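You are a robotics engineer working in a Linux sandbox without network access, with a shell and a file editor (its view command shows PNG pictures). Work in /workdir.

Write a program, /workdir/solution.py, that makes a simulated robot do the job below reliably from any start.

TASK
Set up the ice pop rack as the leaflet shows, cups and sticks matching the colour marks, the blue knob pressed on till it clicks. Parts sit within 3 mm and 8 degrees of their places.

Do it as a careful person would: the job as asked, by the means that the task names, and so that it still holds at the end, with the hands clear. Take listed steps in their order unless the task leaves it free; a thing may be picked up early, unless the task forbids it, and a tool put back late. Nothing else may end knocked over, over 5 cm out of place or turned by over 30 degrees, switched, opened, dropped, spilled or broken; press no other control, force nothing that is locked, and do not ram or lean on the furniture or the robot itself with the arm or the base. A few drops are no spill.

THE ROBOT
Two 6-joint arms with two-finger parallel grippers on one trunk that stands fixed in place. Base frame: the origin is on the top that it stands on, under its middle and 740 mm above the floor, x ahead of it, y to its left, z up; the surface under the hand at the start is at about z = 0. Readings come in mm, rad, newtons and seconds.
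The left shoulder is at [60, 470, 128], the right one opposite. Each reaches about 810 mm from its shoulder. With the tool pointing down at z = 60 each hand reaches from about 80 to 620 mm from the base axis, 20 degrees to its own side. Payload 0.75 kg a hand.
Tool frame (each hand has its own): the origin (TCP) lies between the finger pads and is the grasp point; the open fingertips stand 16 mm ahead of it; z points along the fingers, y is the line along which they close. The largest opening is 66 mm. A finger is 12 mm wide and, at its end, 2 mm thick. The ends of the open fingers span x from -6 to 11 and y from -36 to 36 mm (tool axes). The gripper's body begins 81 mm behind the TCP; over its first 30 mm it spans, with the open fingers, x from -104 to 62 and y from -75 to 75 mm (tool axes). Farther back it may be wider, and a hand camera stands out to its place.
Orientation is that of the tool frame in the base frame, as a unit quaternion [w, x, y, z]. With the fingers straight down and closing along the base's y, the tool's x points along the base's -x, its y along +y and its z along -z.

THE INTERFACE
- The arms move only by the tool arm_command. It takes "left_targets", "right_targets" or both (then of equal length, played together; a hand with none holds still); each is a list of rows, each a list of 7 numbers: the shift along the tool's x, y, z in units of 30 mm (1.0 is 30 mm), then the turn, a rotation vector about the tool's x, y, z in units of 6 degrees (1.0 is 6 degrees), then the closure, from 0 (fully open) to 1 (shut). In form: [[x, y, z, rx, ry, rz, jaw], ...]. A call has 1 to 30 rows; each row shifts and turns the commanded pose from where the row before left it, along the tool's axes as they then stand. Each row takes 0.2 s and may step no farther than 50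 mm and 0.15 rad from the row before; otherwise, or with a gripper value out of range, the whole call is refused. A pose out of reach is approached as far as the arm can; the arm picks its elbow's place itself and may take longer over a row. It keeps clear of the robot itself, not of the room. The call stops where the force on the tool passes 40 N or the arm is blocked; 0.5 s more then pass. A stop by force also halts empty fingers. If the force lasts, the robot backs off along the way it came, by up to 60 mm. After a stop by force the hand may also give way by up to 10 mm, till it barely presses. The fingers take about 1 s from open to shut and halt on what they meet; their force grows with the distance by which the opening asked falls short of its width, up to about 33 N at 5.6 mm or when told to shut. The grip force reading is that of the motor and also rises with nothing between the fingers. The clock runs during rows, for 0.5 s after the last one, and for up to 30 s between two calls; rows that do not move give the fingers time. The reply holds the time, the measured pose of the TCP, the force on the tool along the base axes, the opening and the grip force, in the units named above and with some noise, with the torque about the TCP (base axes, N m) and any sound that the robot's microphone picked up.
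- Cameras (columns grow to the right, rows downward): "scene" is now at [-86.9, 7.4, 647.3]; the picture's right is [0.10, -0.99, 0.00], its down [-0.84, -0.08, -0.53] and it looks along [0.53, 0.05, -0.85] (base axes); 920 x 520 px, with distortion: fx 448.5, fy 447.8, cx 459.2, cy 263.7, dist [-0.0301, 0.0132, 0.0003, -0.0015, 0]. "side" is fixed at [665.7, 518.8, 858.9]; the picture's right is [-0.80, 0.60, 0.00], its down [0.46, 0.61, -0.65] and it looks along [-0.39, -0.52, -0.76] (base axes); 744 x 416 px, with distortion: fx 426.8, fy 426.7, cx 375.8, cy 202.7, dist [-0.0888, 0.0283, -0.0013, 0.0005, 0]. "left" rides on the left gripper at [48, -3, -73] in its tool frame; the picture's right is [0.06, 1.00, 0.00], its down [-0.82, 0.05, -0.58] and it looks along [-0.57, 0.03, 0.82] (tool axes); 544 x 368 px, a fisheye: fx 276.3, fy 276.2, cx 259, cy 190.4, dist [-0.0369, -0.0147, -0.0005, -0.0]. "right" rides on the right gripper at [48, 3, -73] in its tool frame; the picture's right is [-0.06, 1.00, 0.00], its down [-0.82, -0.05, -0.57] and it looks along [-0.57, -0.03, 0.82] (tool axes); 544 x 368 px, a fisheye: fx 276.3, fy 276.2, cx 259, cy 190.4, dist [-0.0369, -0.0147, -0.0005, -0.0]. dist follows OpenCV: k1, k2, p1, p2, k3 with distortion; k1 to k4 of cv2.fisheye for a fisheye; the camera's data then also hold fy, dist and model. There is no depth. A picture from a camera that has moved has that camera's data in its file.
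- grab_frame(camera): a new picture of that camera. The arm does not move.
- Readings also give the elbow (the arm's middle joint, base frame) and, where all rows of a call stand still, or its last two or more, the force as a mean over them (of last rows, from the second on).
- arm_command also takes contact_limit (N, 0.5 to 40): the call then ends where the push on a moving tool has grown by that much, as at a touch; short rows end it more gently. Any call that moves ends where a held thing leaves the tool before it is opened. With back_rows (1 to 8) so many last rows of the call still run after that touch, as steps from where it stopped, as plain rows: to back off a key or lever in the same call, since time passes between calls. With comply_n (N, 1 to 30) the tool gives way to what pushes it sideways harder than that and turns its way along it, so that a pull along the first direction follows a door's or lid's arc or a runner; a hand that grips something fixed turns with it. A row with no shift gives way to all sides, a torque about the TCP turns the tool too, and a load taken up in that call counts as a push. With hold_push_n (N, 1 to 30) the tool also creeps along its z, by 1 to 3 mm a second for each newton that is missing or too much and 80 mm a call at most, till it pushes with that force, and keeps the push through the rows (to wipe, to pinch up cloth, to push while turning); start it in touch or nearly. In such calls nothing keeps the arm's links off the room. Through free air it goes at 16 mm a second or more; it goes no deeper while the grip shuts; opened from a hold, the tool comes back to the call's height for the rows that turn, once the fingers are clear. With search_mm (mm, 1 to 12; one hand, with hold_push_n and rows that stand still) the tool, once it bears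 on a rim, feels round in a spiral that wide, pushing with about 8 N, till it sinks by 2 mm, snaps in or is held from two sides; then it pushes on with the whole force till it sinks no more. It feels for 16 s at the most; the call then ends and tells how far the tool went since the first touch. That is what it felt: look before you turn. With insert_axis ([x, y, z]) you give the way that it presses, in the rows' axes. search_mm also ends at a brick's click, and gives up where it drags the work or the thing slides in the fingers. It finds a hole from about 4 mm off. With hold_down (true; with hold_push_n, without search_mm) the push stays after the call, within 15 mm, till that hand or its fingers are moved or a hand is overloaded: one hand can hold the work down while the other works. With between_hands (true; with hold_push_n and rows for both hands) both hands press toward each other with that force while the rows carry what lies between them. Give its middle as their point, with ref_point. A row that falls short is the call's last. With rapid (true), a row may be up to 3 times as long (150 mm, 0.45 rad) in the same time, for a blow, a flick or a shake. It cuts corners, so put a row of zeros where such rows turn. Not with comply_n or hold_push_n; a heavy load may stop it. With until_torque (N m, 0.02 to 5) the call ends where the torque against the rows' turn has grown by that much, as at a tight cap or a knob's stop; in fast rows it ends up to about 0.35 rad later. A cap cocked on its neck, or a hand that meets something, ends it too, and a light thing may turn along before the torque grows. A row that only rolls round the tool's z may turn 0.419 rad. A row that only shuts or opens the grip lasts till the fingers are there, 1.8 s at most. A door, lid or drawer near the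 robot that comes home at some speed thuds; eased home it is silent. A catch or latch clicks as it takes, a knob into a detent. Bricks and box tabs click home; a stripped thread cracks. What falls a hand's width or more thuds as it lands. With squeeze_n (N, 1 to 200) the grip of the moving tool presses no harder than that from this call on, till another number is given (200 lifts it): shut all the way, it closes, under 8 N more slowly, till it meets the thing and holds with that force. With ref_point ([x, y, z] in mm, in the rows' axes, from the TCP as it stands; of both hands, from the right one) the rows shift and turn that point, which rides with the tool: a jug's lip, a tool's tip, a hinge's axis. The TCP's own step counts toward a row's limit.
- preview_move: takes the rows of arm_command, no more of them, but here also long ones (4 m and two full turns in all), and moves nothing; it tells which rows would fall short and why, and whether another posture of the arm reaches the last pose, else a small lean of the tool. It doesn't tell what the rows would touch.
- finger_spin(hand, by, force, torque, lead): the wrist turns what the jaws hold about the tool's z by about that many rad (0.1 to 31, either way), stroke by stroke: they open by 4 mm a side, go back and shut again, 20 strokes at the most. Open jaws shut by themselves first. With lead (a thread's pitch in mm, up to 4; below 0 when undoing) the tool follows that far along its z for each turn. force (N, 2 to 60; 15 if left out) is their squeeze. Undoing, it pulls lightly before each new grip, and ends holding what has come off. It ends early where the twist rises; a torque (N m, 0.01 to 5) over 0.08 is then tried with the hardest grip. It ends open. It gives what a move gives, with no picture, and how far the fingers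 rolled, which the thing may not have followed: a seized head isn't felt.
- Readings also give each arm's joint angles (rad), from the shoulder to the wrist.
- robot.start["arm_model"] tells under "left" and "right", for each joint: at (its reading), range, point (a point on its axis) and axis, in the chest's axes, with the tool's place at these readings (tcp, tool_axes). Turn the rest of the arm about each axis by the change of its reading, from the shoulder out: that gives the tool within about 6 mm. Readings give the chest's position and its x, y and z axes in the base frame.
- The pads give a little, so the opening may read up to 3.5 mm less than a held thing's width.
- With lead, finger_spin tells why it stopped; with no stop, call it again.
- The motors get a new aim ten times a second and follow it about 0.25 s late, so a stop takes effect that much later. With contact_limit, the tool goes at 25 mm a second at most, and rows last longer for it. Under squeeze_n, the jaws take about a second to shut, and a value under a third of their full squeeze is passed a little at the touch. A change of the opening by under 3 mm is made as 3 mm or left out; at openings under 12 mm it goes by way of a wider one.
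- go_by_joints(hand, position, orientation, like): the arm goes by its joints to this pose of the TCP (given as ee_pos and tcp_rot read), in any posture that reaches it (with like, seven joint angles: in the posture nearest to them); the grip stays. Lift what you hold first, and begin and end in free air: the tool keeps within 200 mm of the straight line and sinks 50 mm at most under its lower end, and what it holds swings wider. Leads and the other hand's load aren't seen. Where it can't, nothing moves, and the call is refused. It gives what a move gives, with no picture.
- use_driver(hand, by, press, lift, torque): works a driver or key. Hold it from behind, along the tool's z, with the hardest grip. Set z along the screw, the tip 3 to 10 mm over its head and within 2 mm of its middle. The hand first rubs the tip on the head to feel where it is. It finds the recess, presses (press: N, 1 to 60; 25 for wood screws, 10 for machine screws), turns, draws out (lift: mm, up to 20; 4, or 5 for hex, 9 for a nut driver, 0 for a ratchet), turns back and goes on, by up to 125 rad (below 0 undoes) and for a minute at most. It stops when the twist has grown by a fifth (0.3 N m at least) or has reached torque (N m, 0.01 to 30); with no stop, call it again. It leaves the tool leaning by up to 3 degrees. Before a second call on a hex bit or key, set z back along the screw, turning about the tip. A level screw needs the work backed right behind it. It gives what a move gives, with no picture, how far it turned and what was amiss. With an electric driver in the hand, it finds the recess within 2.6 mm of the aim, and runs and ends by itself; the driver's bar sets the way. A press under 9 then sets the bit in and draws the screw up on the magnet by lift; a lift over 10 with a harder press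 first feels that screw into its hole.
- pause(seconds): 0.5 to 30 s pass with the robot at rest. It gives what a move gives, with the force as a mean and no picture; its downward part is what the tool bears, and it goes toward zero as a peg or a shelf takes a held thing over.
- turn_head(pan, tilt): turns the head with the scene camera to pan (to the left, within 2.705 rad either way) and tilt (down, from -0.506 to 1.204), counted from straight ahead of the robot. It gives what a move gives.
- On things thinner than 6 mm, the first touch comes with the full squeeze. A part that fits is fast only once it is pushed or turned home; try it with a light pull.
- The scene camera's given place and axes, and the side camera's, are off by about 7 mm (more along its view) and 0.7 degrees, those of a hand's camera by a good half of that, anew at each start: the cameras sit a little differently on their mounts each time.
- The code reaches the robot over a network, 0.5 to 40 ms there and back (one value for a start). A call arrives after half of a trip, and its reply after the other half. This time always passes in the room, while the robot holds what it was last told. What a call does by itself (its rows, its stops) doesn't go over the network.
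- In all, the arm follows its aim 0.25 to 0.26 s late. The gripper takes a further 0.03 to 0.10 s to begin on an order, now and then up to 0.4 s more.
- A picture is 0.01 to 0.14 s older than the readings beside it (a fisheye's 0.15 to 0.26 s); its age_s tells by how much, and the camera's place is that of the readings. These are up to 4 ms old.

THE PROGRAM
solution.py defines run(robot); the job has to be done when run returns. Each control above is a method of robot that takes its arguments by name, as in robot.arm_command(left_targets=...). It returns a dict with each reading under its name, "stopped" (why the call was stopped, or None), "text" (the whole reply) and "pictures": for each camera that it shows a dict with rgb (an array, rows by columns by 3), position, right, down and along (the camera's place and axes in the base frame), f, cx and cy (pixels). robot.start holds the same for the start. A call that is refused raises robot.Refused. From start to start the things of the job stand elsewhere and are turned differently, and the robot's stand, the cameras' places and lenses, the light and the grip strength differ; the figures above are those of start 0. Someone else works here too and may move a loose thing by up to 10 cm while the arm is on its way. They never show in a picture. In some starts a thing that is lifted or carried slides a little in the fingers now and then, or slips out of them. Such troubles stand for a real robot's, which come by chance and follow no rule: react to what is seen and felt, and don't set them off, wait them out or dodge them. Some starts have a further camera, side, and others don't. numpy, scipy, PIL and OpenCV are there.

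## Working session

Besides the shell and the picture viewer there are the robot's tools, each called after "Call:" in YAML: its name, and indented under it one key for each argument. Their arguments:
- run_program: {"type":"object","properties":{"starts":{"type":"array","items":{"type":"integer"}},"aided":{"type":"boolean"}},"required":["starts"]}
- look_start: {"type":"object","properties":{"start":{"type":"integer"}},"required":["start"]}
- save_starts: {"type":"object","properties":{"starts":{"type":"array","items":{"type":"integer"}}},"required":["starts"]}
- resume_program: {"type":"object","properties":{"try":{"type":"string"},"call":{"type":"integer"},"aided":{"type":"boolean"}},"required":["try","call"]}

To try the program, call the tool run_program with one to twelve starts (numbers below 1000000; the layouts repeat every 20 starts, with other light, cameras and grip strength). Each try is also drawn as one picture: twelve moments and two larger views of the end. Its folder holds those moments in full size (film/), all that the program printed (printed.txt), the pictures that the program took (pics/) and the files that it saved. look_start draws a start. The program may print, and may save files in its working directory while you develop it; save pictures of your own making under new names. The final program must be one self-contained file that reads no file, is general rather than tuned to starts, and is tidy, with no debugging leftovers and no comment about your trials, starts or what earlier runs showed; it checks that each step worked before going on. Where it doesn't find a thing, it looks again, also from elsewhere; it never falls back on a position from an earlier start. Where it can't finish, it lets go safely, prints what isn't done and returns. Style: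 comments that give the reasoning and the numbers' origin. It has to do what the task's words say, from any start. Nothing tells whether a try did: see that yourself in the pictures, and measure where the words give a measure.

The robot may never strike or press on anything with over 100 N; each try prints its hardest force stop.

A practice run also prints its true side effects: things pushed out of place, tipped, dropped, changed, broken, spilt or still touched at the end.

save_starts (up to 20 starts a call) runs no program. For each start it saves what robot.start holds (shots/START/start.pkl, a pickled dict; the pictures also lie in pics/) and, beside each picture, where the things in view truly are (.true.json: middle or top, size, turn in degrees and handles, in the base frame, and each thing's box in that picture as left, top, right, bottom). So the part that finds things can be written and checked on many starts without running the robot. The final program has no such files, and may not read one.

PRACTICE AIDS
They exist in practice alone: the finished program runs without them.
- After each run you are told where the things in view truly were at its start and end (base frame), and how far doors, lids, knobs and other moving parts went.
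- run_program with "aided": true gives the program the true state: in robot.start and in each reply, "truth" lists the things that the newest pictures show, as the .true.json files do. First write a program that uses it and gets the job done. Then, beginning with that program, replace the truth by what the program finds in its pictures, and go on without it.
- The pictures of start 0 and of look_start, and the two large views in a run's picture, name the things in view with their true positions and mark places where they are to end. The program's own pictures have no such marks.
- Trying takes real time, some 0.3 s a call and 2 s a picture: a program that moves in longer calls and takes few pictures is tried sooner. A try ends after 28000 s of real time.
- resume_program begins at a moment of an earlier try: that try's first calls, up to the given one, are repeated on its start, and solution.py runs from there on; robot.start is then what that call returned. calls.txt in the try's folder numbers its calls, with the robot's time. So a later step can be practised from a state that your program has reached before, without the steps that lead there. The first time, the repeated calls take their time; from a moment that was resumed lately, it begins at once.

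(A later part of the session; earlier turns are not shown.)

```bash
cd /workdir; cat src/27_body* src/30_view* src/40_fit*
```

```text
# ---------------------------------------------------------------- the robot's body
# An arm is worked with six angles: waist, shoulder, elbow, forearm roll, wrist pitch and wrist roll.
# Its lengths and limits are those of robot.start["arm_model"]; the outer sizes were measured in pictures.

SIDES = {"left": 1, "right": -1}
UPPER_ARM, FOREARM, HAND = np.array([60.0, 0.0, 300.0]), 300.0, 199.7
LOWEST = np.array([-2.9, -1.7, 0.3, -2.6, 0.25, -3.0])   # a little inside the stops, and off the straight
HIGHEST = np.array([2.9, 1.17, 2.95, 2.6, 2.15, 3.0])    # elbow and wrist, where the arm loses a direction
WIDEST = 66.0
PAD = np.array([3.9, 0.0, 15.4])                         # the middle of the fingertips in the tool's frame


def shoulder(hand):
    return np.array([60.0, 470.0 * SIDES[hand], 128.0])


def links(hand, q):
    """Poses of the waist, the upper arm, the forearm and the tool."""
    waist = pose(shoulder(hand), rot_z(q[0]))
    upper = waist @ pose(R=rot_y(q[1]))
    fore = upper @ pose(UPPER_ARM, rot_y(q[2]) @ rot_z(q[3]))
    return waist, upper, fore, fore @ pose((0, 0, FOREARM), rot_y(q[4]) @ rot_z(q[5])) @ pose((0, 0, HAND))


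def tool_at(hand, q):
    return links(hand, q)[3]


def joints_for(hand, T):
    """The elbow-up angles that put the tool at T; out of reach, the elbow comes out straight."""
    wrist = T[:3, 3] - HAND * T[:3, 2] - shoulder(hand)
    length, bend = norm(UPPER_ARM), np.arctan2(UPPER_ARM[0], UPPER_ARM[2])
    elbow = np.arccos(np.clip((wrist @ wrist - length ** 2 - FOREARM ** 2) / (2 * length * FOREARM), -1, 1))
    lean = np.arctan2(norm(wrist[:2]), wrist[2]) - np.arctan2(FOREARM * np.sin(elbow), length + FOREARM * np.cos(elbow))
    M = (rot_z(heading(wrist)) @ rot_y(lean + elbow)).T @ T[:3, :3]
    return np.array([heading(wrist), lean - bend, elbow + bend,
                     np.arctan2(M[1, 2], M[0, 2]), np.arccos(np.clip(M[2, 2], -1, 1)), np.arctan2(M[2, 1], -M[2, 0])])


def joints_read(hand, reading):
    turn = Rotation.from_quat(np.roll(reading[hand + "_tcp_rot"], -1))
    return joints_for(hand, pose(reading[hand + "_ee_pos"], turn.as_matrix()))


def swung(hand, q, by):
    """The angles that lift the tool by about so much with the shoulder alone."""
    return q - [0, by / max(norm((tool_at(hand, q)[:3, 3] - shoulder(hand))[:2]), 250), 0, 0, 0, 0]


def leeway(q):
    """The angle left to the nearest joint limit."""
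    return min((q - LOWEST).min(), (HIGHEST - q).min())


def finger(side, opening=0.0, pad=0.0):
    """A finger in the tool's frame. The fingers toe in: their tips meet first."""
    levels = ((15.4 + pad, (-1.1 - pad, 8.9 + pad), (-pad, 1.4 + pad)),
              (-40.0, (-21.2 - pad, 19.5 + pad), (5.5 - pad, 26.7 + pad)))
    return np.array([(x, side * (y + opening / 2), z) for z, xs, ys in levels for x in xs for y in ys])


def finger_root(side, opening):
    levels = ((-38, (-22, 21), (4.5, 28)), (-50, (-27, 33), (5, 33)), (-72, (-30, 35), (7, 40)))
    return np.array([(x, side * (y + opening / 2), z) for z, xs, ys in levels for x in xs for y in ys])


@functools.cache
def fingers(opening, pad=0.0):
    return Shape([finger(s, opening, pad) for s in (-1, 1)] + [finger_root(s, opening) for s in (-1, 1)], 5)


def finger_blade(side):
    """A shut finger with only those edges that the real one has."""
    shape = Shape([finger(side)], 3)
    shape.keep(shape.points[:, 2] > -38)
    return shape


FINGER_BLADES = {s: finger_blade(s) for s in (-1, 1)}
# The rail, the motor and wrist, the unused camera on its bracket, and the hand camera; each 4 mm too big.
PALM = Shape([box(-36, 29, -79, 79, -115, -72), box(-42, 42, -44, 44, -235, -111),
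              box(-108, -30, -26, 26, -135, -74), box(25, 66, -12, 12, -100, -62)], 12)
WAIST_BODY = Shape([box(-45, 45, -62, 62, -50, 40)], 20)
UPPER_BODY = Shape([box(-28, 28, -45, 45, 0, 270), box(-28, 90, -45, 45, 255, 335)], 20)
FOREARM_BODY = Shape([box(-30, 30, -45, 45, -25, 325)], 20)
# The arms' feet with their supply boxes, and the head's pole, which leans back.
STAND = Shape([p for y in (-470, 470) for p in (turned((0, 112), (22, 112), at=(60, y), sides=8),
                                               turned((22, 78), (85, 66), at=(60, y), sides=8),
                                               box(-170, -20, y - 60, y + 60, 0, 65))]
              + [turned((0, 54), (25, 54), (70, 40), sides=12),
                 np.vstack([box(-28, 28, -24, 24, 50, 51), box(-135, -100, -18, 18, 500, 501)])], 12)


def camera_mount(hand):
    """The hand camera's nominal pose in the tool's frame, as the task gives it."""
    s = SIDES[hand]
    return pose([47.8, -2.85 * s, -73.3], Rotation.from_euler("xyz", [-35.05, 0, 90 - 3.45 * s], degrees=True).as_matrix())


def arm_bodies(hand, q, opening):
    """The arm as (shape, pose) pairs, from the fingers inward."""
    waist, upper, fore, tool = links(hand, q)
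    return [(fingers(round(opening)), tool), (PALM, tool), (FOREARM_BODY, fore), (UPPER_BODY, upper), (WAIST_BODY, waist)]


def arm_clearance(bodies, others, enough):
    """The clearance of an arm's hand, forearm and load; the rest never comes near anything but its own hand,
    which the robot keeps up to 15 mm off it."""
    return min(clearance(bodies[:3] + bodies[5:], others, enough), clearance(bodies[1:2], bodies[3:5], enough + 15) - 15)


# ---------------------------------------------------------------- pictures

# Colours as log(red / green), log(blue / green), sampled from white-balanced pictures.
# Each runs from nearly grey, where it glints, to deep in the shade.
COLOURS = {"table": [(-0.47, -0.06), (-0.7, -0.05), (-0.36, -0.15)],
           "pale": [(-0.16, -0.04), (-0.06, -0.11)],
           "wood": [(0.05, -0.33), (0.14, -0.45), (0.25, -0.52)],
           "red": [(0.2, -0.07), (0.45, -0.08), (0.7, -0.3), (0.9, -0.13), (1.6, -0.15)],
           "yellow": [(-0.12, -0.66), (0.03, -0.8), (0.1, -1.3), (0.15, -2.2)],
           "green": [(-0.48, -0.38), (-0.62, -0.48), (-0.9, -0.73), (-1.3, -1.0), (-0.5, -0.9), (-0.6, -1.4)],
           "blue": [(-0.38, 0.26), (-0.5, 0.35), (-0.9, 0.7)]}
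POP_COLOURS = ("red", "yellow", "green")


def colour_tables():
    """Each colour's share of a pixel, on a grid of the two logarithms from -2.56 to 2.56 in steps of 0.04."""
    grid = np.stack(np.meshgrid(*2 * [np.arange(-64, 64) * 0.04], indexing="ij"), -1)
    near = np.array([np.exp(-norm(grid[:, :, None] - samples, axis=-1).min(-1) / 0.05) for samples in COLOURS.values()])
    return dict(zip(COLOURS, (near / near.sum(0)).astype(np.float32)))


COLOUR_TABLES = colour_tables()


class View:
    """One picture, its lens, and the pose of its camera (x right, y down, z ahead).
    `covers` lists the robot's own bodies, which may hide things."""

    def __init__(self, picture, covers=()):
        self.picture, self.covers = picture, list(covers)
        self.rgb = np.ascontiguousarray(picture["rgb"])
        self.height, self.width = self.rgb.shape[:2]
        self.focal = np.array([picture["f"], picture.get("fy", picture["f"])], float)
        self.centre = np.array([picture["cx"], picture["cy"]], float)
        self.dist = np.array(picture.get("dist", np.zeros(5)), float)
        self.fisheye = picture.get("model") == "fisheye"
        axes = np.column_stack([picture[k] for k in ("right", "down", "along")])
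        self.T = pose(picture["position"], Rotation.from_matrix(axes).as_matrix())
        self.tone = cv2.GaussianBlur(self.rgb.astype(np.float32), (0, 0), 0.6)
        v, u = np.indices((self.height, self.width))
        # A fisheye's picture is black from 285 pixels off its centre on.
        self.clear = np.hypot(u - self.centre[0], v - self.centre[1]) < (278 if self.fisheye else np.inf)
        # The blue-green table fills much of each picture and serves as the white balance.
        r, g, b = cv2.split(self.tone + 2)
        cast = [1.15, 1, 0.92]
        for _ in range(2):
            red, blue = r / g / cast[0], b / g / cast[2]
            self.table = (red < 0.75) & (red > 0.45) & (blue > 0.85) & (blue < 1.2) & (g > 40)
            if self.table.mean() > 0.03:
                cast = [np.median((r / g)[self.table]) / 0.62, 1, np.median((b / g)[self.table]) / 0.95]
        balanced = self.tone / np.float32(cast)
        balanced[(np.minimum(r, g) > 235) & (b < 0.8 * g)] = (250, 240, 80)   # yellow that is burnt out
        logs = np.log(balanced + 6)
        self.hue = tuple(np.clip((logs[..., c] - logs[..., 1]) / 0.04 + 64.5, 0, 127).astype(np.uint8) for c in (0, 2))
        self.paints = {}

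    def robot(self):
        return grown(self.silhouette(self.covers), 1)

    def ground(self):
        """For every fourth pixel, the point at the table's level that it looks at."""
        pixels = np.stack(np.meshgrid(np.arange(1.5, self.width, 4), np.arange(1.5, self.height, 4)), -1)
        return self.on_level(pixels, 0).reshape(*pixels.shape[:2], 3)

    def paint(self, colour):
        """How much each pixel has of a colour, from 0 to 1."""
        if colour not in self.paints:
            light = np.clip(self.tone.max(2) / 35 - 1.3, 0, 1)   # the robot is grey too, but dark
            share = 1 - light if colour == "dark" else COLOUR_TABLES[colour][self.hue]
            self.paints[colour] = share * self.clear * (light if colour == "pale" else 1)
        return self.paints[colour]

    def lens(self, points):
        """Pixels of points in the camera's frame."""
        x, y, z = np.moveaxis(points, -1, 0)
        k = self.dist
        if self.fisheye:
            r = np.hypot(x, y) + 1e-9
            a = np.minimum(np.arctan2(r, z), 1.5)
            s = a * a
            scale = a * (1 + s * (k[0] + s * (k[1] + s * (k[2] + s * k[3])))) / r
            flat = [x * scale, y * scale]
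        else:
            x, y = x / np.maximum(z, 1e-3), y / np.maximum(z, 1e-3)
            s = np.minimum(x * x + y * y, 4)
            scale = 1 + s * (k[0] + s * (k[1] + s * k[4]))
            flat = [x * scale + 2 * k[2] * x * y + k[3] * (s + 2 * x * x),
                    y * scale + 2 * k[3] * x * y + k[2] * (s + 2 * y * y)]
        return np.stack(flat, -1) * self.focal + self.centre

    def pixels(self, points):
        return self.lens(apply(inv(self.T), points))

    def rays(self, pixels):
        """Unit directions in the base frame."""
        flat = (np.asarray(pixels, float).reshape(-1, 2) - self.centre) / self.focal
        k = self.dist
        if self.fisheye:
            r = a = norm(flat, axis=1) + 1e-9
            for _ in range(8):
                s = a * a
                a = r / (1 + s * (k[0] + s * (k[1] + s * (k[2] + s * k[3]))))
            own = np.c_[flat * (np.sin(a) / r)[:, None], np.cos(a)]
        else:
            own = unit(np.c_[cv2.undistortPoints(flat[:, None], np.eye(3), k)[:, 0], np.ones(len(flat))])
        return own @ self.T[:3, :3].T

    def on_level(self, pixels, z):
        rays = self.rays(pixels)
        return self.T[:3, 3] + rays * ((z - self.T[2, 3]) / np.minimum(rays[:, 2:], -1e-3))

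    def scale(self, point):
        """Pixels to a mm at a point."""
        own = apply(inv(self.T), point)
        return self.focal[0] / max(norm(own) if self.fisheye else own[2], 20)

    def silhouette(self, bodies):
        """A mask of the pixels that a list of (shape, pose) takes up."""
        mask = np.zeros((self.height, self.width), np.uint8)
        for shape, T in bodies:
            for points in shape.piece_probes:
                own = apply(inv(self.T) @ T, points)
                own = own[own[:, 2] > 0.3 * norm(own, axis=1)]
                if len(own) > 2:
                    cv2.fillConvexPoly(mask, cv2.convexHull((self.lens(own) * 4).astype(np.int32)), 1, shift=2)
        return mask

    def shows(self, pixels, margin=2):
        u, v = np.moveaxis(pixels, -1, 0)
        inside = (u > margin) & (v > margin) & (u < self.width - 1 - margin) & (v < self.height - 1 - margin)
        return inside & self.clear[v.round().astype(int) * inside, u.round().astype(int) * inside]


def grown(mask, pixels):
    return cv2.dilate(mask.astype(np.uint8), np.ones((2 * pixels + 1,) * 2, np.uint8)) > 0


def sample(image, pixels):
    """Bilinear values of an image at an (n, m, 2) array of pixels."""
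    pixels = pixels.astype(np.float32)
    return cv2.remap(image, pixels[..., 0], pixels[..., 1], cv2.INTER_LINEAR, borderMode=cv2.BORDER_REPLICATE)


# ---------------------------------------------------------------- fitting shapes to pictures

# A shape as a picture should show it: `seen` and the poses in `covers` are in the camera's frame.
Sight = collections.namedtuple("Sight", "view shape seen covers colour")


def sight(view, shape, T, covers=(), colour=None, camera=None):
    """A sight from poses in the base frame. The covers stay put in the picture if another camera pose is tried."""
    back = inv(view.T)
    return Sight(view, shape, (back if camera is None else inv(camera)) @ T, [(s, back @ C) for s, C in covers], colour)


class Edges:
    """The edge points of a shape that a picture should show, and the picture's edges within `reach` pixels of each."""

    def __init__(self, sight, reach):
        view, shape, seen, covers, colour = sight
        index, outline = shape.edges_seen_from(inv(seen)[:3, 3])
        there = apply(seen, shape.points[index])
        keep = view.shows(view.lens(there), 4) & (there[:, 2] > 5)
        for other, T in covers:
            if keep.any():
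                keep[keep] = ~other.hides(inv(T)[:3, 3], apply(inv(T), there[keep]))
        index, outline, there = index[keep], outline[keep], there[keep]
        self.view, self.points, self.outline = view, shape.points[index], outline
        self.start = view.lens(there)
        run = view.lens(there + shape.steps[index] @ seen[:3, :3].T) - self.start
        outward = view.lens(there + 0.1 * shape.outward[index] @ seen[:3, :3].T) - self.start
        along = unit(run)
        self.normal = along[:, ::-1] * [1, -1]
        self.normal *= np.where((self.normal * outward).sum(1) < 0, -1, 1)[:, None]
        # An edge's error is alike over a dozen pixels, so that many make one measurement.
        self.worth = np.minimum(norm(run, axis=1) / 12, 1)
        steps = np.arange(-reach - 2, reach + 2.1, 0.5)
        self.peak = self.offset = np.zeros((0, len(steps) - 8))
        if not len(index):
            return
        lines = self.start[:, None] + steps[:, None] * self.normal[:, None]
        profile = sum(sample(view.tone, lines + s * along[:, None]) for s in (-1.5, 0, 1.5)) / 3
        strength = norm(profile[:, 4:-2] - profile[:, 2:-4], axis=2)
        before, here, after = strength[:, :-2], strength[:, 1:-1], strength[:, 2:]
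        is_peak = (here >= before) & (here > after) & view.shows(lines[:, 4:-4])
        self.offset = steps[4:-4] + is_peak * 0.25 * (after - before) / np.maximum(2 * here - before - after, 1e-6)
        # Grain and texture give slopes of 1 to 4 grey levels a pixel, the more the brighter it is.
        faint = 2.5 + 0.025 * norm(profile[:, 4:-4], axis=2)
        self.peak = is_peak * here ** 2 / (here ** 2 + faint ** 2)
        if shape is GUIDE_HOLES:
            # Far holes are two pixels wide. That it gets darker into a hole keeps its two rims apart.
            self.peak *= (profile[:, 5:-3] - profile[:, 3:-5]).sum(2) < 0
        elif colour:
            # An outline lies where the colour ends. Colours wash out at grazing angles, so the rest still counts a little.
            share = sample(view.paint(colour), lines)
            inside, outside = share[:, :-8], share[:, 8:]
            self.peak *= 0.25 + 0.75 * np.where(outline[:, None], inside * (1 - 0.6 * outside), np.maximum(inside, outside))

    def moved(self, seen):
        return ((self.view.lens(apply(seen, self.points)) - self.start) * self.normal).sum(1)

    def choose(self, seen, spread):
        """For each point the likeliest picture edge, and how well it agrees (0 to 1)."""
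        miss = self.offset - self.moved(seen)[:, None]
        belief = self.peak * np.exp(-0.5 * (miss / spread) ** 2)
        best = np.arange(len(miss)), belief.argmax(1)
        return self.offset[best], belief[best]

    def share(self, seen):
        return self.choose(seen, 1.0)[1] @ self.worth / (self.worth.sum() + 0.5)


Fit = collections.namedtuple("Fit", "x spread shares")


def fit(sights, spread, reaches=(8, 3), start=None):
    """Adjust numbers x till the edges of sights(x) lie on the pictures' edges. x is held to zero with the
    covariance or standard deviations `spread`. Gives x, its covariance and each sight's share of found edges."""
    spread = np.array(spread, float)
    prior = np.linalg.inv(spread) if spread.ndim == 2 else np.diag(spread ** -2.0)
    x = np.zeros(len(prior)) if start is None else np.array(start, float)
    for reach in reaches:
        sets = [Edges(s, reach) for s in sights(x)]

        def moved(x):
            return np.concatenate([e.moved(s.seen) for e, s in zip(sets, sights(x))])

        J = np.column_stack([moved(x + d) / 1e-4 for d in 1e-4 * np.eye(len(x))])
        worth = np.concatenate([e.worth for e in sets]) / 0.5 ** 2   # an edge is good to half a pixel
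        for blur in np.geomspace(reach / 2, max(reach / 6, 0.8), 5):
            goal, belief = (np.concatenate(c) for c in zip(*[e.choose(s.seen, blur) for e, s in zip(sets, sights(x))]))
            weighted = J.T * worth * belief
            information = weighted @ J + prior
            x += np.linalg.solve(information, weighted @ (goal - moved(x)) - prior @ x)
    return Fit(x, np.linalg.inv(information), [e.share(s.seen) for e, s in zip(sets, sights(x))])


def search_and_fit(sights, spread, draws=2500, tries=4):
    """Like fit, for a start that may be far off: draw x by chance, and fit the draws that meet most edges."""
    spread = np.array(spread, float)
    rng = np.random.default_rng(0)
    xs = rng.multivariate_normal(np.zeros(len(spread)), spread if spread.ndim == 2 else np.diag(spread ** 2), draws)
    xs *= rng.uniform(0.3, 1.3, (draws, 1))
    score, zero = np.zeros(draws), np.zeros(len(spread))
    nearby = [sights(d) for d in 1e-4 * np.eye(len(spread))]
    for k, s in enumerate(sights(zero)):
        e = Edges(s, 1)
        some = rng.permutation(len(e.points))[:150]
        if len(some):
            there = apply(s.seen, e.points[some])
            J = np.array([apply(other[k].seen, e.points[some]) - there for other in nearby]) / 1e-4
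            pixels = s.view.lens(there + np.tensordot(xs, J, 1))
            soft = cv2.GaussianBlur(s.view.tone, (0, 0), 1.5)
            slope = norm(sample(soft, pixels + e.normal[some]) - sample(soft, pixels - e.normal[some]), axis=2)
            met = slope / (slope + 8)
            if s.colour:
                met *= 0.3 + sample(s.view.paint(s.colour), pixels - 3 * e.normal[some])
            score += met @ e.worth[some] * len(e.points) / len(some)
    starts = [zero, *xs[np.argsort(-score)[:tries]]]
    return max((fit(sights, spread, (10, 5, 3), x) for x in starts), key=lambda f: sum(f.shares))


def varied(T, d, about):
    """T shifted by d[:3] and turned by d[3:] round its own point `about`, both in the axes that T is given in."""
    centre = apply(T, about)
    return pose(centre) @ nudge(d) @ pose(-centre) @ T


# How a shape meets a colour. In pixels: `whole` is its area, `shown` the part that is not hidden, and `gain` the
# colour that it takes in less what it lacks or leaves just outside. `quality` (up to 1) leaves out the blurred border.
Match = collections.namedtuple("Match", "whole shown gain quality")


class Patch:
    """A square of a picture on a grid of up to 81 x 81 rays: where a colour shows, and how far off the known
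    things are. Pixels that are not `free` belong to another thing of that colour and tell nothing."""

    def __init__(self, view, colour, free, centre, half, covers):
        self.view, self.eye = view, view.T[:3, 3]
        self.step = max(1.0, half / 40)
        self.size = 2 * int(half / self.step) + 1
        self.corner = centre - self.step * (self.size // 2)
        pixels = self.corner + self.step * np.stack(np.meshgrid(*2 * [np.arange(self.size)]), -1)
        self.counts = view.shows(pixels) & (sample(free.astype(np.float32), pixels) > 0.5)
        self.paint = sample(view.paint(colour), pixels) * self.counts
        self.rays = view.rays(pixels)
        self.depth = np.full((self.size, self.size), np.inf)
        for shape, T in covers:
            self.depth = np.minimum(self.depth, self.depths(shape, T))

    def depths(self, shape, T):
        to_middle = apply(T, shape.middle) - self.eye
        near = norm(np.cross(self.rays, to_middle), axis=1) < shape.radius
        depths = np.full(len(self.rays), np.inf)
        if near.any():
            depths[near] = shape.ray_entry(apply(inv(T), self.eye), self.rays[near] @ T[:3, :3]).min(1)
        return depths.reshape(self.size, self.size)

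    def match(self, shape, T):
        depths = self.depths(shape, T)
        shown = (depths < self.depth + 2) & self.counts
        whole = np.isfinite(depths)
        gain = (2 * self.paint[shown] - 1).sum() - self.paint[grown(shown, 2) & ~whole].sum()
        core = shown & ~grown(~whole | (depths > self.depth + 2), 1)
        rim = grown(shown, 3) & ~grown(whole, 1) & self.counts
        quality = self.paint[core].sum() / (core.sum() + 1) - self.paint[rim].sum() / (rim.sum() + 1)
        return Match(*self.step ** 2 * np.array([whole.sum(), shown.sum(), gain]), quality)

    def slide(self, shape, T, reach):
        """Shift the shape on its level, by up to `reach` pixels, to where its outline takes in most colour.
        Gives the gain in pixels and the pose."""
        middle = apply(T, shape.middle)
        corners = ((self.view.pixels(apply(T, shape.corners)) - self.corner) / self.step * 4).astype(np.int32)
        outline = np.zeros((self.size, self.size), np.float32)
        for piece in np.split(corners, np.cumsum([len(p) for p in shape.pieces[:-1]])):
            cv2.fillConvexPoly(outline, cv2.convexHull(piece), 1, shift=2)
        value = self.paint - (1 - self.paint) * self.counts * (self.depth > norm(middle - self.eye))
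        n = max(1, int(reach / self.step))
        gain = cv2.matchTemplate(np.pad(value.astype(np.float32), n), outline, cv2.TM_CCORR)
        by = np.array(cv2.minMaxLoc(gain)[3]) - n
        there = self.view.on_level(self.view.pixels(middle) + by * self.step, middle[2])[0]
        return gain.max() * self.step ** 2, shifted(T, there - middle)
```

```bash
cd /workdir; cat src/50_world*
```

```text
# ---------------------------------------------------------------- what stands where

class Unfinished(Exception):
    """The job cannot be carried on."""


class Thing:
    def __init__(self, kind, colour, T=None):
        self.kind, self.colour = kind, colour
        self.T = T            # None while it is not known, or in a hand
        self.held = False
        self.home = None      # its seat, once it has been seen to sit there

    def __str__(self):
        return f"the {self.colour} {self.kind.name}" if self.colour in POP_COLOURS else f"the {self.kind.name}"

    @property
    def middle(self):
        return apply(self.T, self.kind.hull.middle)

    @property
    def body(self):
        return self.kind.hull, self.T


# A guess is `likely` if it is a socket's pose, or one in which the thing was last seen.
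Guess = collections.namedtuple("Guess", "kind T rarity likely")


def is_near(view, kind, T, pixel):
    return norm(view.pixels(T[:3, 3]) - pixel) < (kind.hull.radius + 12) * view.scale(T[:3, 3])


class World:
    def __init__(self):
        self.rack, self.leaflet = Thing(RACK, "pale"), Thing(LEAFLET, "pale")
        self.guide, self.battens, self.knob = Thing(GUIDE, "pale"), Thing(BATTENS, "wood"), Thing(KNOB, "blue")
        self.rests = [Thing(kind, "wood") for kind in 2 * (CUP_REST, STICK_REST)]
        self.pops = [Thing(kind, colour) for kind in (CUP, STICK) for colour in 2 * POP_COLOURS]
        self.loose = self.rests + [self.guide] + self.pops + [self.knob]
        self.marks = []       # the colour of the mark at each of SLOTS
        self.setbacks = []    # poses of the tool at which the present step has failed
        self.table = None     # the table's edges, as rows of outward normal and offset

    def known(self, but=()):
        return [t for t in [self.rack, self.leaflet, self.battens] + self.loose if t.T is not None and t not in but]

    def bodies(self, but=()):
        return [t.body for t in self.known(but)]

    def inside_table(self, points):
        """How far within the table's edges points lie."""
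        return -(np.asarray(points)[..., :2] @ self.table[:, :2].T + self.table[:, 2]).max(-1)

    def is_indoors(self, tool):
        """Whether a hand is well over the table from fingertips to wrist; walls stand at two of its edges."""
        return (self.inside_table(apply(tool, [(0, 0, -80), (0, 0, -HAND)])) > (110, 45)).all()

    def bad_luck(self, tool):
        """A cost that makes the next try come from another side, where glare or a bad angle spoilt the last."""
        gaps = [gap(tool, T) for T in self.setbacks]
        count = sum(np.exp(-(far / 40) ** 2 - (turn / (20 * DEG)) ** 2) for far, turn in gaps)
        return 1.25 * count * (count + 1)

    def sockets(self, kind, but=()):
        """The holders and poses in which a part of this kind could be standing, and none is known to."""
        found = [(holder, holder.T @ pose((0, y, z))) for holder in self.known(but) if tilt(holder.T) < 10 * DEG
                 for part, y, z in SOCKETS.get(holder.kind, ()) if part is kind]
        return [(holder, T) for holder, T in found
                if not any(t.kind is kind and norm(t.T[:3, 3] - T[:3, 3]) < 15 for t in self.known(but))]

    def settled(self, thing):
        """Where a thing has to be, given what bears it. A picture may put it some mm into that, which is more
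        than the fingers have to spare."""
        for _, T in self.sockets(thing.kind, [thing]):
            if norm(T[:3, 3] - thing.T[:3, 3]) < 12 and tilt(thing.T) < 7 * DEG:
                return thing.kind.nearest(T, thing.T)
        bodies = [(thing.kind.hull, shifted(thing.T, lift * UP)) for lift in range(9)]
        bodies = [body for body in bodies if lowest([body]) > -0.5] or bodies[-1:]
        return next((body for body in bodies if clearance([body], self.bodies([thing]), 0) > -0.5), bodies[0])[1]

    # ---- the fixed things, from a picture of the whole table

    def find_table(self, view):
        mask = cv2.morphologyEx(view.table.astype(np.uint8), cv2.MORPH_OPEN, np.ones((9, 9), np.uint8))
        _, labels, stats, _ = cv2.connectedComponentsWithStats(mask)
        v, u = np.nonzero((labels > 0) & (stats[labels, 4] > 1500) & (np.indices(mask.shape) % 4 == 0).all(0))
        self.table = ConvexHull(view.on_level(np.c_[u, v], 0)[:, :2]).equations

    def find_rack(self, view):
        """Look for a row of six colour marks, two of each colour, with grey between and around them."""
        pop = cv2.GaussianBlur(sum(view.paint(c) for c in POP_COLOURS), (0, 0), 1.5)
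        marks = np.array([(-34.7, y, -7) for y in SLOTS])
        around = np.array([(-34.7, 0, -7), (-34.7, 135, -7), (-34.7, -135, -7), *(marks + (0, 0, -22))])
        places = np.array(list(itertools.product(range(120, 620, 5), range(-380, 380, 5), [DECK]))).reshape(100, -1, 3)
        tries = []
        for yaw in np.arange(-40, 41, 2.5) * DEG:
            on, off = ([sample(pop, view.pixels(places + p)) for p in ps @ rot_z(yaw).T] for ps in (marks, around))
            score = np.sum(on, 0) - np.sum(off, 0)
            tries.append((score.max(), pose(places.reshape(-1, 3)[score.argmax()], rot_z(yaw))))
        for _, T in sorted(tries, key=lambda t: -t[0])[:5]:
            found = fit(lambda d: [sight(view, RACK.shape, varied(T, d, (0, 0, 0)), view.covers)],
                        [10, 10, 8, 0.012, 0.012, 0.04], (6, 4, 3))
            T = varied(T, found.x, (0, 0, 0))
            shares = np.array([sample(view.paint(c), view.pixels(apply(T, marks))[None])[0] for c in POP_COLOURS])
            colours = [POP_COLOURS[i] for i in shares.argmax(0)]
            if found.shares[0] > 0.5 and shares.max(0).min() > 0.3 and sorted(colours) == sorted(2 * POP_COLOURS):
                self.marks = colours
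                self.rack.T = pose(view.on_level(view.pixels(T[:3, 3]), DECK)[0], rot_z(heading(T[:, 0])))
                return True
        return False

    def find_leaflet(self, view):
        """The leaflet is the big pale board behind the rack."""
        hidden = grown(view.silhouette(view.covers + [self.rack.body]), 2)
        pale = cv2.GaussianBlur(view.paint("pale"), (0, 0), 2)
        value = np.pad(((2 * pale - 1) * ~hidden).astype(np.float32)[1:-1, 1:-1], 1)
        face = np.array([(148 * h, y, 257 * h) for h in np.linspace(0.03, 0.97, 9) for y in np.linspace(-200, 200, 13)])
        places = np.array(list(itertools.product(range(60, 460, 10), range(-300, 300, 10), [-DECK])))
        places = apply(self.rack.T, places)[:, None]
        tries = []
        for yaw in np.arange(-30, 31, 5) * DEG:
            score = sample(value, view.pixels(places + face @ rot_z(yaw).T)).sum(1)
            tries.append((score.max(), pose(places[score.argmax(), 0], rot_z(yaw))))
        fits = [(fit(lambda d: [sight(view, LEAFLET.shape, varied(T, d, (0, 0, 0)), view.covers, "pale")],
                     [20, 20, 2, 0.005, 0.01, 0.1], (16, 8, 4)), T) for _, T in sorted(tries, key=lambda t: -t[0])[:3]]
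        found, T = max(fits, key=lambda f: f[0].shares[0])
        if found.shares[0] > 0.35:
            self.leaflet.T = varied(T, found.x, (0, 0, 0))
        return self.leaflet.T is not None

    # ---- the loose things, from any picture

    def free_pixels(self, view, colour, but=()):
        """Where a colour would be news: over the table, off the robot, and off the known things that have it.
        The floor's tiles are red too."""
        alike = [t.body for t in self.known(but) if t.colour == colour and t.kind is not BATTENS]
        alike += [(MARK.hull, self.rack.T @ pose((0, y, 0))) for y, c in zip(SLOTS, self.marks) if c == colour]
        taken = view.silhouette(alike)
        if self.guide.home and colour in POP_COLOURS:
            # The guide hides the cups and marks under it, and a stick may stand in front of them.
            hiding = ~grown(view.silhouette([self.guide.body]) == 0, 3)
            taken[hiding] = view.silhouette([b for b in alike if b[1][2, 3] > self.guide.T[2, 3]])[hiding]
        over_table = cv2.resize((self.inside_table(view.ground) > 25).astype(np.uint8), (view.width, view.height))
        return (over_table > 0) & ~(grown(taken, 2) | view.robot)

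    def covers(self, view, but=()):
        return view.covers + [(t.kind.shape if t.kind is GUIDE else t.kind.hull, t.T) for t in self.known(but)]

    def refine(self, view, kind, T, colour, but=(), loosely=False):
        """Fit a guessed pose to the edges. Unless `loosely`, the thing is held to that level and tilt."""
        if tilt(T) < 7 * DEG and not loosely:
            T = pose(T[:3, 3], rot_z(heading(T[:, 0])))
        middle, eye = apply(T, kind.hull.middle), view.T[:3, 3]
        sightline = unit(middle - eye)
        covers = [(s, C) for s, C in self.covers(view, but)
                  if norm(np.cross(apply(C, s.middle) - eye, sightline)) < s.radius + kind.hull.radius + 10]
        # From as far as the head a thing's height can't be told from its distance.
        spread = [8, 8, 10, 0.25, 0.25, 0.25] if loosely else [8, 8, 2.5 if view.fisheye else 0.1, 0.01, 0.01, 0.2]
        reach = int(np.clip(6 * view.scale(middle), 4, 12))
        found = fit(lambda d: [sight(view, kind.shape, varied(T, d, kind.hull.middle), covers, colour)],
                    spread, (reach, (reach + 3) // 2, 3))
        return varied(T, found.x, kind.hull.middle), found.shares[0]

    def guesses(self, view, kind, pixel):
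        """The ways in which a thing of this kind could be standing or lying so as to show at that pixel."""
        for holder, seat in self.sockets(kind):
            # From the head, a rest's place is too unsure to tell a jammed stick from one that stands in it.
            jams = JAMMED if kind is STICK and (view.fisheye or holder.home) else []
            for T, rarity in [(seat, 0)] + [(seat @ jam, 3) for jam in jams]:
                if is_near(view, kind, T, pixel):
                    yield Guess(kind, T, rarity, True)
        tops = [t for t in self.known() if tilt(t.T) < 10 * DEG and t.kind is not LEAFLET and len(kind.lies) > 1]
        grounds = [(0.0, None)] + [(t.T[2, 3], t) for t in tops] + [(14.0, None)] * (kind is GUIDE)
        for (R, rarity), (level, ground) in itertools.product(kind.lies, grounds):
            height = apply(kind.resting(R, (0, 0), level), kind.hull.middle)[2]
            point = view.on_level(pixel, height)[0]
            xy, ahead = point[:2], (point - view.T[:3, 3]) @ view.rays(pixel)[0]
            if ground and (np.abs(apply(inv(ground.T), point)[:2]) > ground.kind.hull.half[:2] + 10).any():
                continue
            if ahead > 70 and self.inside_table(xy) > 0:
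                span = 2 * np.pi / kind.spins if abs(R[2, 2]) > 0.999 else 2 * np.pi
                for yaw in np.arange(0, span - 0.01, (7.5 if kind.hull.radius > 100 else 15) * DEG if span > 1 else 1):
                    yield Guess(kind, kind.resting(rot_z(yaw) @ R, xy, level), rarity + bool(ground), False)

    def explain(self, view, colour, kinds, free, pixel, hints):
        """The kind and pose that best explain the colour round a pixel, or None."""
        guesses = [g for kind in kinds for g in self.guesses(view, kind, pixel)]
        guesses += [g for g in hints if g.kind in kinds and is_near(view, g.kind, g.T, pixel)]
        if not guesses:
            return None
        radius = max(g.kind.hull.radius * view.scale(g.T[:3, 3]) for g in guesses[::7])
        patch = Patch(view, colour, free, pixel, 1.5 * radius + 4, self.covers(view))
        slid = []
        for g in guesses:
            gain, T = patch.slide(g.kind.hull, g.T, 8 * view.scale(g.T[:3, 3]) if g.likely else 0.7 * radius)
            slid.append((gain, g._replace(T=T)))
        shortlist, taken = [], collections.Counter()
        for _, g in sorted(slid, key=lambda s: -s[0]):
            group = g.kind, g.likely, round(g.T[2, 3]), round(g.T[2, 2], 2)
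            taken[group] += 1
            if taken[group] <= 3 and (g.likely or clearance([(g.kind.hull, g.T)], self.bodies(), 0) > -9):
                shortlist.append(g)

        def best(some, count):
            return sorted(some, key=lambda g: -patch.match(g.kind.hull, g.T).gain * (1 - 0.04 * g.rarity))[:count]

        # Sliding misleads where most of a part is sunk in a holder, so the likely guesses get a try as they are.
        results = []
        for g in best(shortlist, 5) + best([g for g in guesses if g.likely], 2):
            T, share = self.refine(view, g.kind, g.T, colour, loosely=view.fisheye and g.rarity > 1 or 0.8 < g.T[2, 2] < 0.99)
            results.append((patch.match(g.kind.hull, T), share, g._replace(T=T)))
        most = max((m.shown * m.quality for m, _, _ in results), default=0) + 1
        results = [(m.gain / most + 0.7 * share - 0.04 * g.rarity, g) for m, share, g in results
                   if m.quality > min(0.6, 1.2 - share) and m.shown > max(25, 0.2 * m.whole) and share > 0.25]
        return max(results, key=lambda r: r[0])[1] if results else None

    def search(self, view, colour, reach, hints):
        """Look for the missing things of one colour, no farther than `reach` from the camera."""
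        tried = np.zeros((view.height, view.width), bool)
        for _ in range(16):
            missing = [t for t in self.loose if t.colour == colour and t.T is None and not t.held]
            if not missing:
                return
            free = self.free_pixels(view, colour)
            news = ((view.paint(colour) > 0.5) & free & ~tried).astype(np.uint8)
            count, labels, stats, centres = cv2.connectedComponentsWithStats(cv2.erode(news, np.ones((2, 2), np.uint8)))
            spots = [i for i in range(1, count) if stats[i, 4] > 15 and self.may_hold_a_thing(view, centres[i], reach)]
            if not spots:
                return
            spot = max(spots, key=lambda i: stats[i, 4])
            found = self.explain(view, colour, {t.kind: t for t in missing}, free, centres[spot], hints)
            if found:
                next(t for t in missing if t.kind is found.kind).T = found.T
            else:
                tried |= grown(labels == spot, 2)

    def may_hold_a_thing(self, view, pixel, reach):
        """Whether a ray gets down to the parts' height over the table within reach, without meeting the leaflet first."""
        eye, back = view.T[:3, 3], inv(self.leaflet.T)
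        points = eye + np.arange(40, min(reach, 1500), 20)[:, None] * view.rays(pixel)
        points = points[(points[:, 2] > 0) & (points[:, 2] < 110) & (self.inside_table(points) > 0)]
        return len(points) > 0 and not LEAFLET.hull.hides(apply(back, eye), apply(back, points)).all()

    def recheck(self, view, thing):
        """Follow a known thing by up to a centimetre; forget it where the picture shows that it is gone."""
        hull, scale, pixel = thing.kind.hull, view.scale(thing.middle), view.pixels(thing.middle)
        if not view.shows(pixel) or apply(inv(view.T), thing.middle)[2] < 20:
            return
        patch = Patch(view, thing.colour, self.free_pixels(view, thing.colour, [thing]), pixel,
                      (hull.radius + 14) * scale + 4, self.covers(view, [thing]))
        before = patch.match(hull, thing.T)
        if before.shown < max(25, 0.3 * before.whole):
            return
        if thing.home:
            if before.quality < 0.55:
                thing.T = thing.home = None
            return
        loosely = view.fisheye and 0.4 < thing.T[2, 2] < 0.995
        T, _ = max((self.refine(view, thing.kind, T, thing.colour, [thing], loosely)
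                    for T in (thing.T, patch.slide(hull, thing.T, 10 * scale)[1])), key=lambda f: f[1])
        after = patch.match(hull, T)
        if max(before.quality, after.quality) < 0.55:
            thing.T = None
        elif after.quality > max(before.quality - 0.05, 0.55):
            thing.T = T

    def update(self, view, reach=np.inf, hints=()):
        """Bring the loose things within `reach` of the camera up to date. Whether parts are still in their seats
        is left to the head: from close by, a few mm of the arm's own error would look like a part out of place."""
        for colour in ("wood", "pale") + POP_COLOURS + ("blue",):
            for thing in self.loose:
                if (thing.colour == colour and thing.T is not None and norm(thing.middle - view.T[:3, 3]) < reach
                        and not (thing.home and (view.fisheye or thing is self.guide))):
                    self.recheck(view, thing)
            self.search(view, colour, reach, hints)
        guide = self.guide.T
        if guide is not None and abs(guide[2, 3] - 22) < 6 and tilt(guide) < 5 * DEG:
            self.battens.T = pose((*guide[:2, 3], 14), rot_z(heading(guide[:, 0])))

    def seek(self, view, thing):
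        """Find a thing afresh from close by. Someone may have moved it, and from afar it may have been mistaken."""
        hint = Guess(thing.kind, thing.T, 0 if tilt(thing.T) < 7 * DEG else 1.5, True)
        thing.T = None
        self.update(view, 260, [hint])
```

```bash
cd /workdir; cat src/60_arm*
```

```text
# ---------------------------------------------------------------- moving a soft arm

STIFFNESS = np.array([60, 200, 500, 40, 150, 10])   # of the joints in N m a radian, from pushes at several reaches


class Slipped(Exception):
    """The part has left the fingers."""


def jacobian(hand, q, point):
    """Shift of a point of the tool and turn of the tool, in the base axes, for a radian at each joint."""
    T = tool_at(hand, q)
    return np.column_stack([miss(T, tool_at(hand, q + d), point) / 1e-5 for d in 1e-5 * np.eye(6)])


def miss(T, goal, point):
    return np.r_[apply(goal, point) - apply(T, point), Rotation.from_matrix(goal[:3, :3] @ T[:3, :3].T).as_rotvec()]


class Lag:
    """How far each joint's aim has to lead the joint, which friction and the arm's weight hold back.

    The lead is weights . (1, load, way, way * |load|), with way = +-1 as the joint turns. It differs from
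    start to start, so a Kalman filter learns the weights; it begins with those of test moves, in mrad."""
    WEIGHTS = [(0, 0, 2, 0), (8, -22, 5, 12), (3, -8, 7, 0), (0, 0, 4, 0), (0, 0, 5, 0), (0, 0, 3.5, 0)]
    SPREADS = [(3, 1, 1, 1), (12, 25, 3, 4), (8, 20, 3, 3), (3, 20, 2, 3), (4, 30, 2, 5), (3, 1, 2, 1)]
    SCATTER = np.array([1.0, 1.5, 2.0, 3.0, 3.0, 3.0]) / 1000   # of where a joint comes to rest

    def __init__(self, hand):
        self.hand = hand
        self.weights = np.array(self.WEIGHTS) / 1000
        self.spread = np.array([np.diag(np.square(s)) for s in np.array(self.SPREADS) / 1000])

    def terms(self, q, way):
        load = -jacobian(self.hand, q, (0, 0, -100))[2] / 500
        return np.c_[np.ones(6), load, way, way * np.abs(load)]

    def lead(self, q, way):
        return (self.weights * self.terms(q, way)).sum(1)

    def learn(self, q, way, lead):
        for j, terms in enumerate(self.terms(q, way)):
            if way[j]:
                self.spread[j] += np.diag([0.7, 0, 0.4, 0]) ** 2 * self.SCATTER[j] ** 2
                gain = self.spread[j] @ terms / (terms @ self.spread[j] @ terms + self.SCATTER[j] ** 2)
                self.weights[j] += gain * np.clip(lead[j] - self.weights[j] @ terms, -0.03, 0.03)
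                self.spread[j] -= np.outer(gain, terms @ self.spread[j])


class Arm:
    """One arm. `angles` are as read, `q` and `tool` as they truly are, and `aim` is what the motors were told."""

    def __init__(self, robot, hand):
        self.robot, self.hand = robot, hand
        self.offsets, self.mount, self.lag = np.zeros(6), camera_mount(hand), Lag(hand)
        self.jaw = 0.0
        self.load = self.grip = None   # the thing in the fingers, and its pose in the tool's frame
        self.width = 0.0               # the opening with which it was taken
        self.drift = np.zeros(3)       # how far off its place this hand's camera has lately seen the rack
        self.clicked = False
        self.read(robot.start)
        self.aim, self.adrift = self.angles, True

    def read(self, reply):
        self.reply = reply
        self.angles, self.opening = joints_read(self.hand, reply), reply[self.hand + "_width"]
        self.lift = reply[self.hand + "_contact_force"][2]
        self.clicked |= any(word in str(reply.get("heard")) for word in ("snap", "click"))

    @property
    def q(self):
        return self.angles + self.offsets

    @property
    def tool(self):
        return tool_at(self.hand, self.q)

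    def bodies(self, q=None, opening=None):
        q = self.q if q is None else q
        own = arm_bodies(self.hand, q, self.opening if opening is None else opening)
        return own + ([(self.load.kind.hull, own[0][1] @ self.grip)] if self.load else [])

    def send(self, aims, **options):
        """Give the motors these aims, a row for each, or more where one would be too long.
        Gives whether the rows ran to their end."""
        chain = [self.aim]
        for aim in aims:
            far, turn = gap(tool_at(self.hand, chain[-1]), tool_at(self.hand, aim))
            chain += list(np.linspace(chain[-1], aim, 2 + int(max(far / 45, turn / 0.135)))[1:])
        poses = [tool_at(self.hand, aim) for aim in chain]
        rows = [[*(as_nudge(inv(a) @ b) / np.repeat([30, 6 * DEG], 3)).tolist(), self.jaw] for a, b in zip(poses, poses[1:])]
        for first in range(0, len(rows), 30):
            self.read(self.robot.arm_command(**{self.hand + "_targets": rows[first:first + 30]}, **options))
            stopped = self.reply["stopped"] or "out of reach" in self.reply["text"]
            self.aim = chain[min(first + 30, len(rows))]
            if stopped:
                note("stop", stopped)  #D
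                self.aim, self.adrift = self.angles, True
            if self.load and self.opening < self.width - 6:
                raise Slipped
            if stopped:
                return False
        return True

    def anchor(self):
        """Rows are steps from the last aim, which a stop leaves unsure; this gives the arm an outright one."""
        if self.adrift:
            T = tool_at(self.hand, self.aim)
            turn = np.roll(Rotation.from_matrix(T[:3, :3]).as_quat(), 1)
            with contextlib.suppress(self.robot.Refused):
                self.read(self.robot.go_by_joints(hand=self.hand, position=T[:3, 3].tolist(), orientation=turn.tolist(),
                                                  like=list(self.reply[self.hand + "_joint angles"])))
                self.adrift = False

    def aim_for(self, q, way, held):
        """The aim that takes each joint to q going that way. One with no way keeps its aim, and its friction holds it."""
        return np.where(way != 0, q - self.offsets + self.lag.lead(q, way), held)

    def follow(self, path):
        """Take the joints through a list of true angles."""
        self.anchor()
        path = np.vstack([self.q, path])
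        ways = np.sign(np.diff(path, axis=0)) * (np.abs(path - path[0]).max(0) > Lag.SCATTER / 3)
        aims = [self.aim]
        for q, way in zip(path, [ways[0], *ways]):
            aims.append(self.aim_for(q, way, aims[-1]))
        done = self.send(aims[1:] + aims[-1:])
        if done:
            self.lag.learn(self.q, ways[-1], self.aim - self.angles)
        return done

    def glide(self, T, stride=15.0):
        """Move the tool straight to T, by `stride` mm a row, unless a joint would meet its end or whip round."""
        far, turn = gap(self.tool, T)
        shares = np.linspace(0, 1, 2 + int(max(far / stride, turn / 0.06)))[1:]
        path = [joints_for(self.hand, between(self.tool, T, s)) for s in shares]
        return min(map(leeway, path)) > -0.04 and np.abs(np.diff([self.q, *path], axis=0)).max() < 0.35 and self.follow(path)

    def feel(self, T, stride, push=7.0):
        """Move the tool straight down to T, `stride` mm a call, till something holds it back. Gives whether it got there."""
        start, far = self.tool, gap(self.tool, T)[0]
        way = unit(T[:3, 3] - start[:3, 3])
        return self.grope(lambda s: joints_for(self.hand, shifted(between(start, T, min(s / far, 1)), max(s - far, 0) * way)),
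                          way, far, stride, push)

    def dip(self, by):
        """Like feel, but by the shoulder alone, and with the first 9 mm in one go. Friction keeps the other joints
        where they are, so the tool strays by half a mm, not by three; and its arc is nearly upright, since the work
        lies about as high as the shoulder."""
        start = self.q
        return self.grope(lambda s: swung(self.hand, start, -s), -UP, by, 4, 7, along=5)

    def grope(self, track, way, far, stride, push, along=0.0):
        """Follow track(mm) -> angles till the tool has gone `far` along `way`, or bears `push` N more, trails or strays.
        The robot's own stop at a touch is of no use here: each joint that turns round changes the force read by
        up to 25 N. Only its upward part stays steady on the way down, at 4 to 10 N."""
        self.anchor()
        start, q, got, calm = self.tool[:3, 3], self.q, 0.0, 10.0
        # A joint that is to stay is aimed at the middle of its friction's band, where it is safest from jolts.
        held = self.angles + self.lag.lead(q, np.zeros(6))
        while got < far - 0.5:
            along += np.clip(far - got, 1, stride)
            goal = track(along)
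            ways = np.sign(goal - q) * (np.abs(goal - q) > Lag.SCATTER / 5)
            if not self.send([self.aim_for(q + share * (goal - q), ways, held) for share in (0.3, 0.7, 1)]):
                return False
            q, held = np.where(ways != 0, goal, q), self.aim
            got, calm = (self.tool[:3, 3] - start) @ way, min(calm, max(self.lift, 4))
            note("feel", along, got, far, self.tool[:3, 3] - start, self.reply[self.hand + "_contact_force"])  #D
            if along > got + 9 or self.lift > calm + push or norm(self.tool[:3, 3] - start - got * way) > 15:
                break
        return got >= far - 0.5

    def trim(self, T, point, tolerance, tries=4):
        """Bring a point of the tool and the tool's turn to T, within tolerances along and about the base axes.
        Each joint that moves adds its own scatter, so only those move that are worth it."""
        for _ in range(tries):
            error = miss(self.tool, T, point) / tolerance
            if np.abs(error).max() < 1:
                return True
            J = jacobian(self.hand, self.q, point) / np.array(tolerance)[:, None]
            options = []
            for used in itertools.product((0, 1), repeat=6):
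                step = np.linalg.lstsq(J * used, error, rcond=None)[0] * used
                options.append((norm(J @ step - error) ** 2 + norm(J * used * Lag.SCATTER) ** 2 / 2, step))
            step = min(options, key=lambda o: o[0])[1]
            if not step.any() or leeway(self.q + step) < -0.04 or not self.follow([self.q + step]):
                break
        return np.abs(miss(self.tool, T, point) / tolerance).max() < 1

    def bend(self, q):
        """How far the aims have to lead for the fingertips to push down by a newton. Each joint is a spring of its own,
        so an aim that is merely lower would push outward nearly as hard as down."""
        return -jacobian(self.hand, q, PAD)[2] / 1000 / STIFFNESS

    def wipe(self, by, force):
        """Move the fingertips sideways while they push down."""
        path = [joints_for(self.hand, shifted(self.tool, s * by)) for s in np.linspace(0, 1, 2 + int(norm(by) / 6))]
        ways = np.sign(np.gradient(path, axis=0))
        self.send([self.aim_for(q, way, self.aim) + force * self.bend(q) for q, way in zip(path, ways)])

    def press(self, limit):
        """Push straight down till something clicks or the force read passes `limit`, and ease off again."""
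        aim, bend = self.aim, self.bend(self.q)
        for force in range(8, 70, 4):
            if self.clicked or self.lift > limit:
                break
            if not self.send([aim + force * bend]):
                return
            note("press", force, self.tool[:3, 3], self.reply[self.hand + "_contact_force"], self.reply[self.hand + "_torque"], (self.aim - self.angles) * 1000)  #D
        self.send([aim])

    def set_jaws(self, opening):
        self.jaw = float(1 - min(opening, WIDEST) / WIDEST)
        self.send([self.aim])
```

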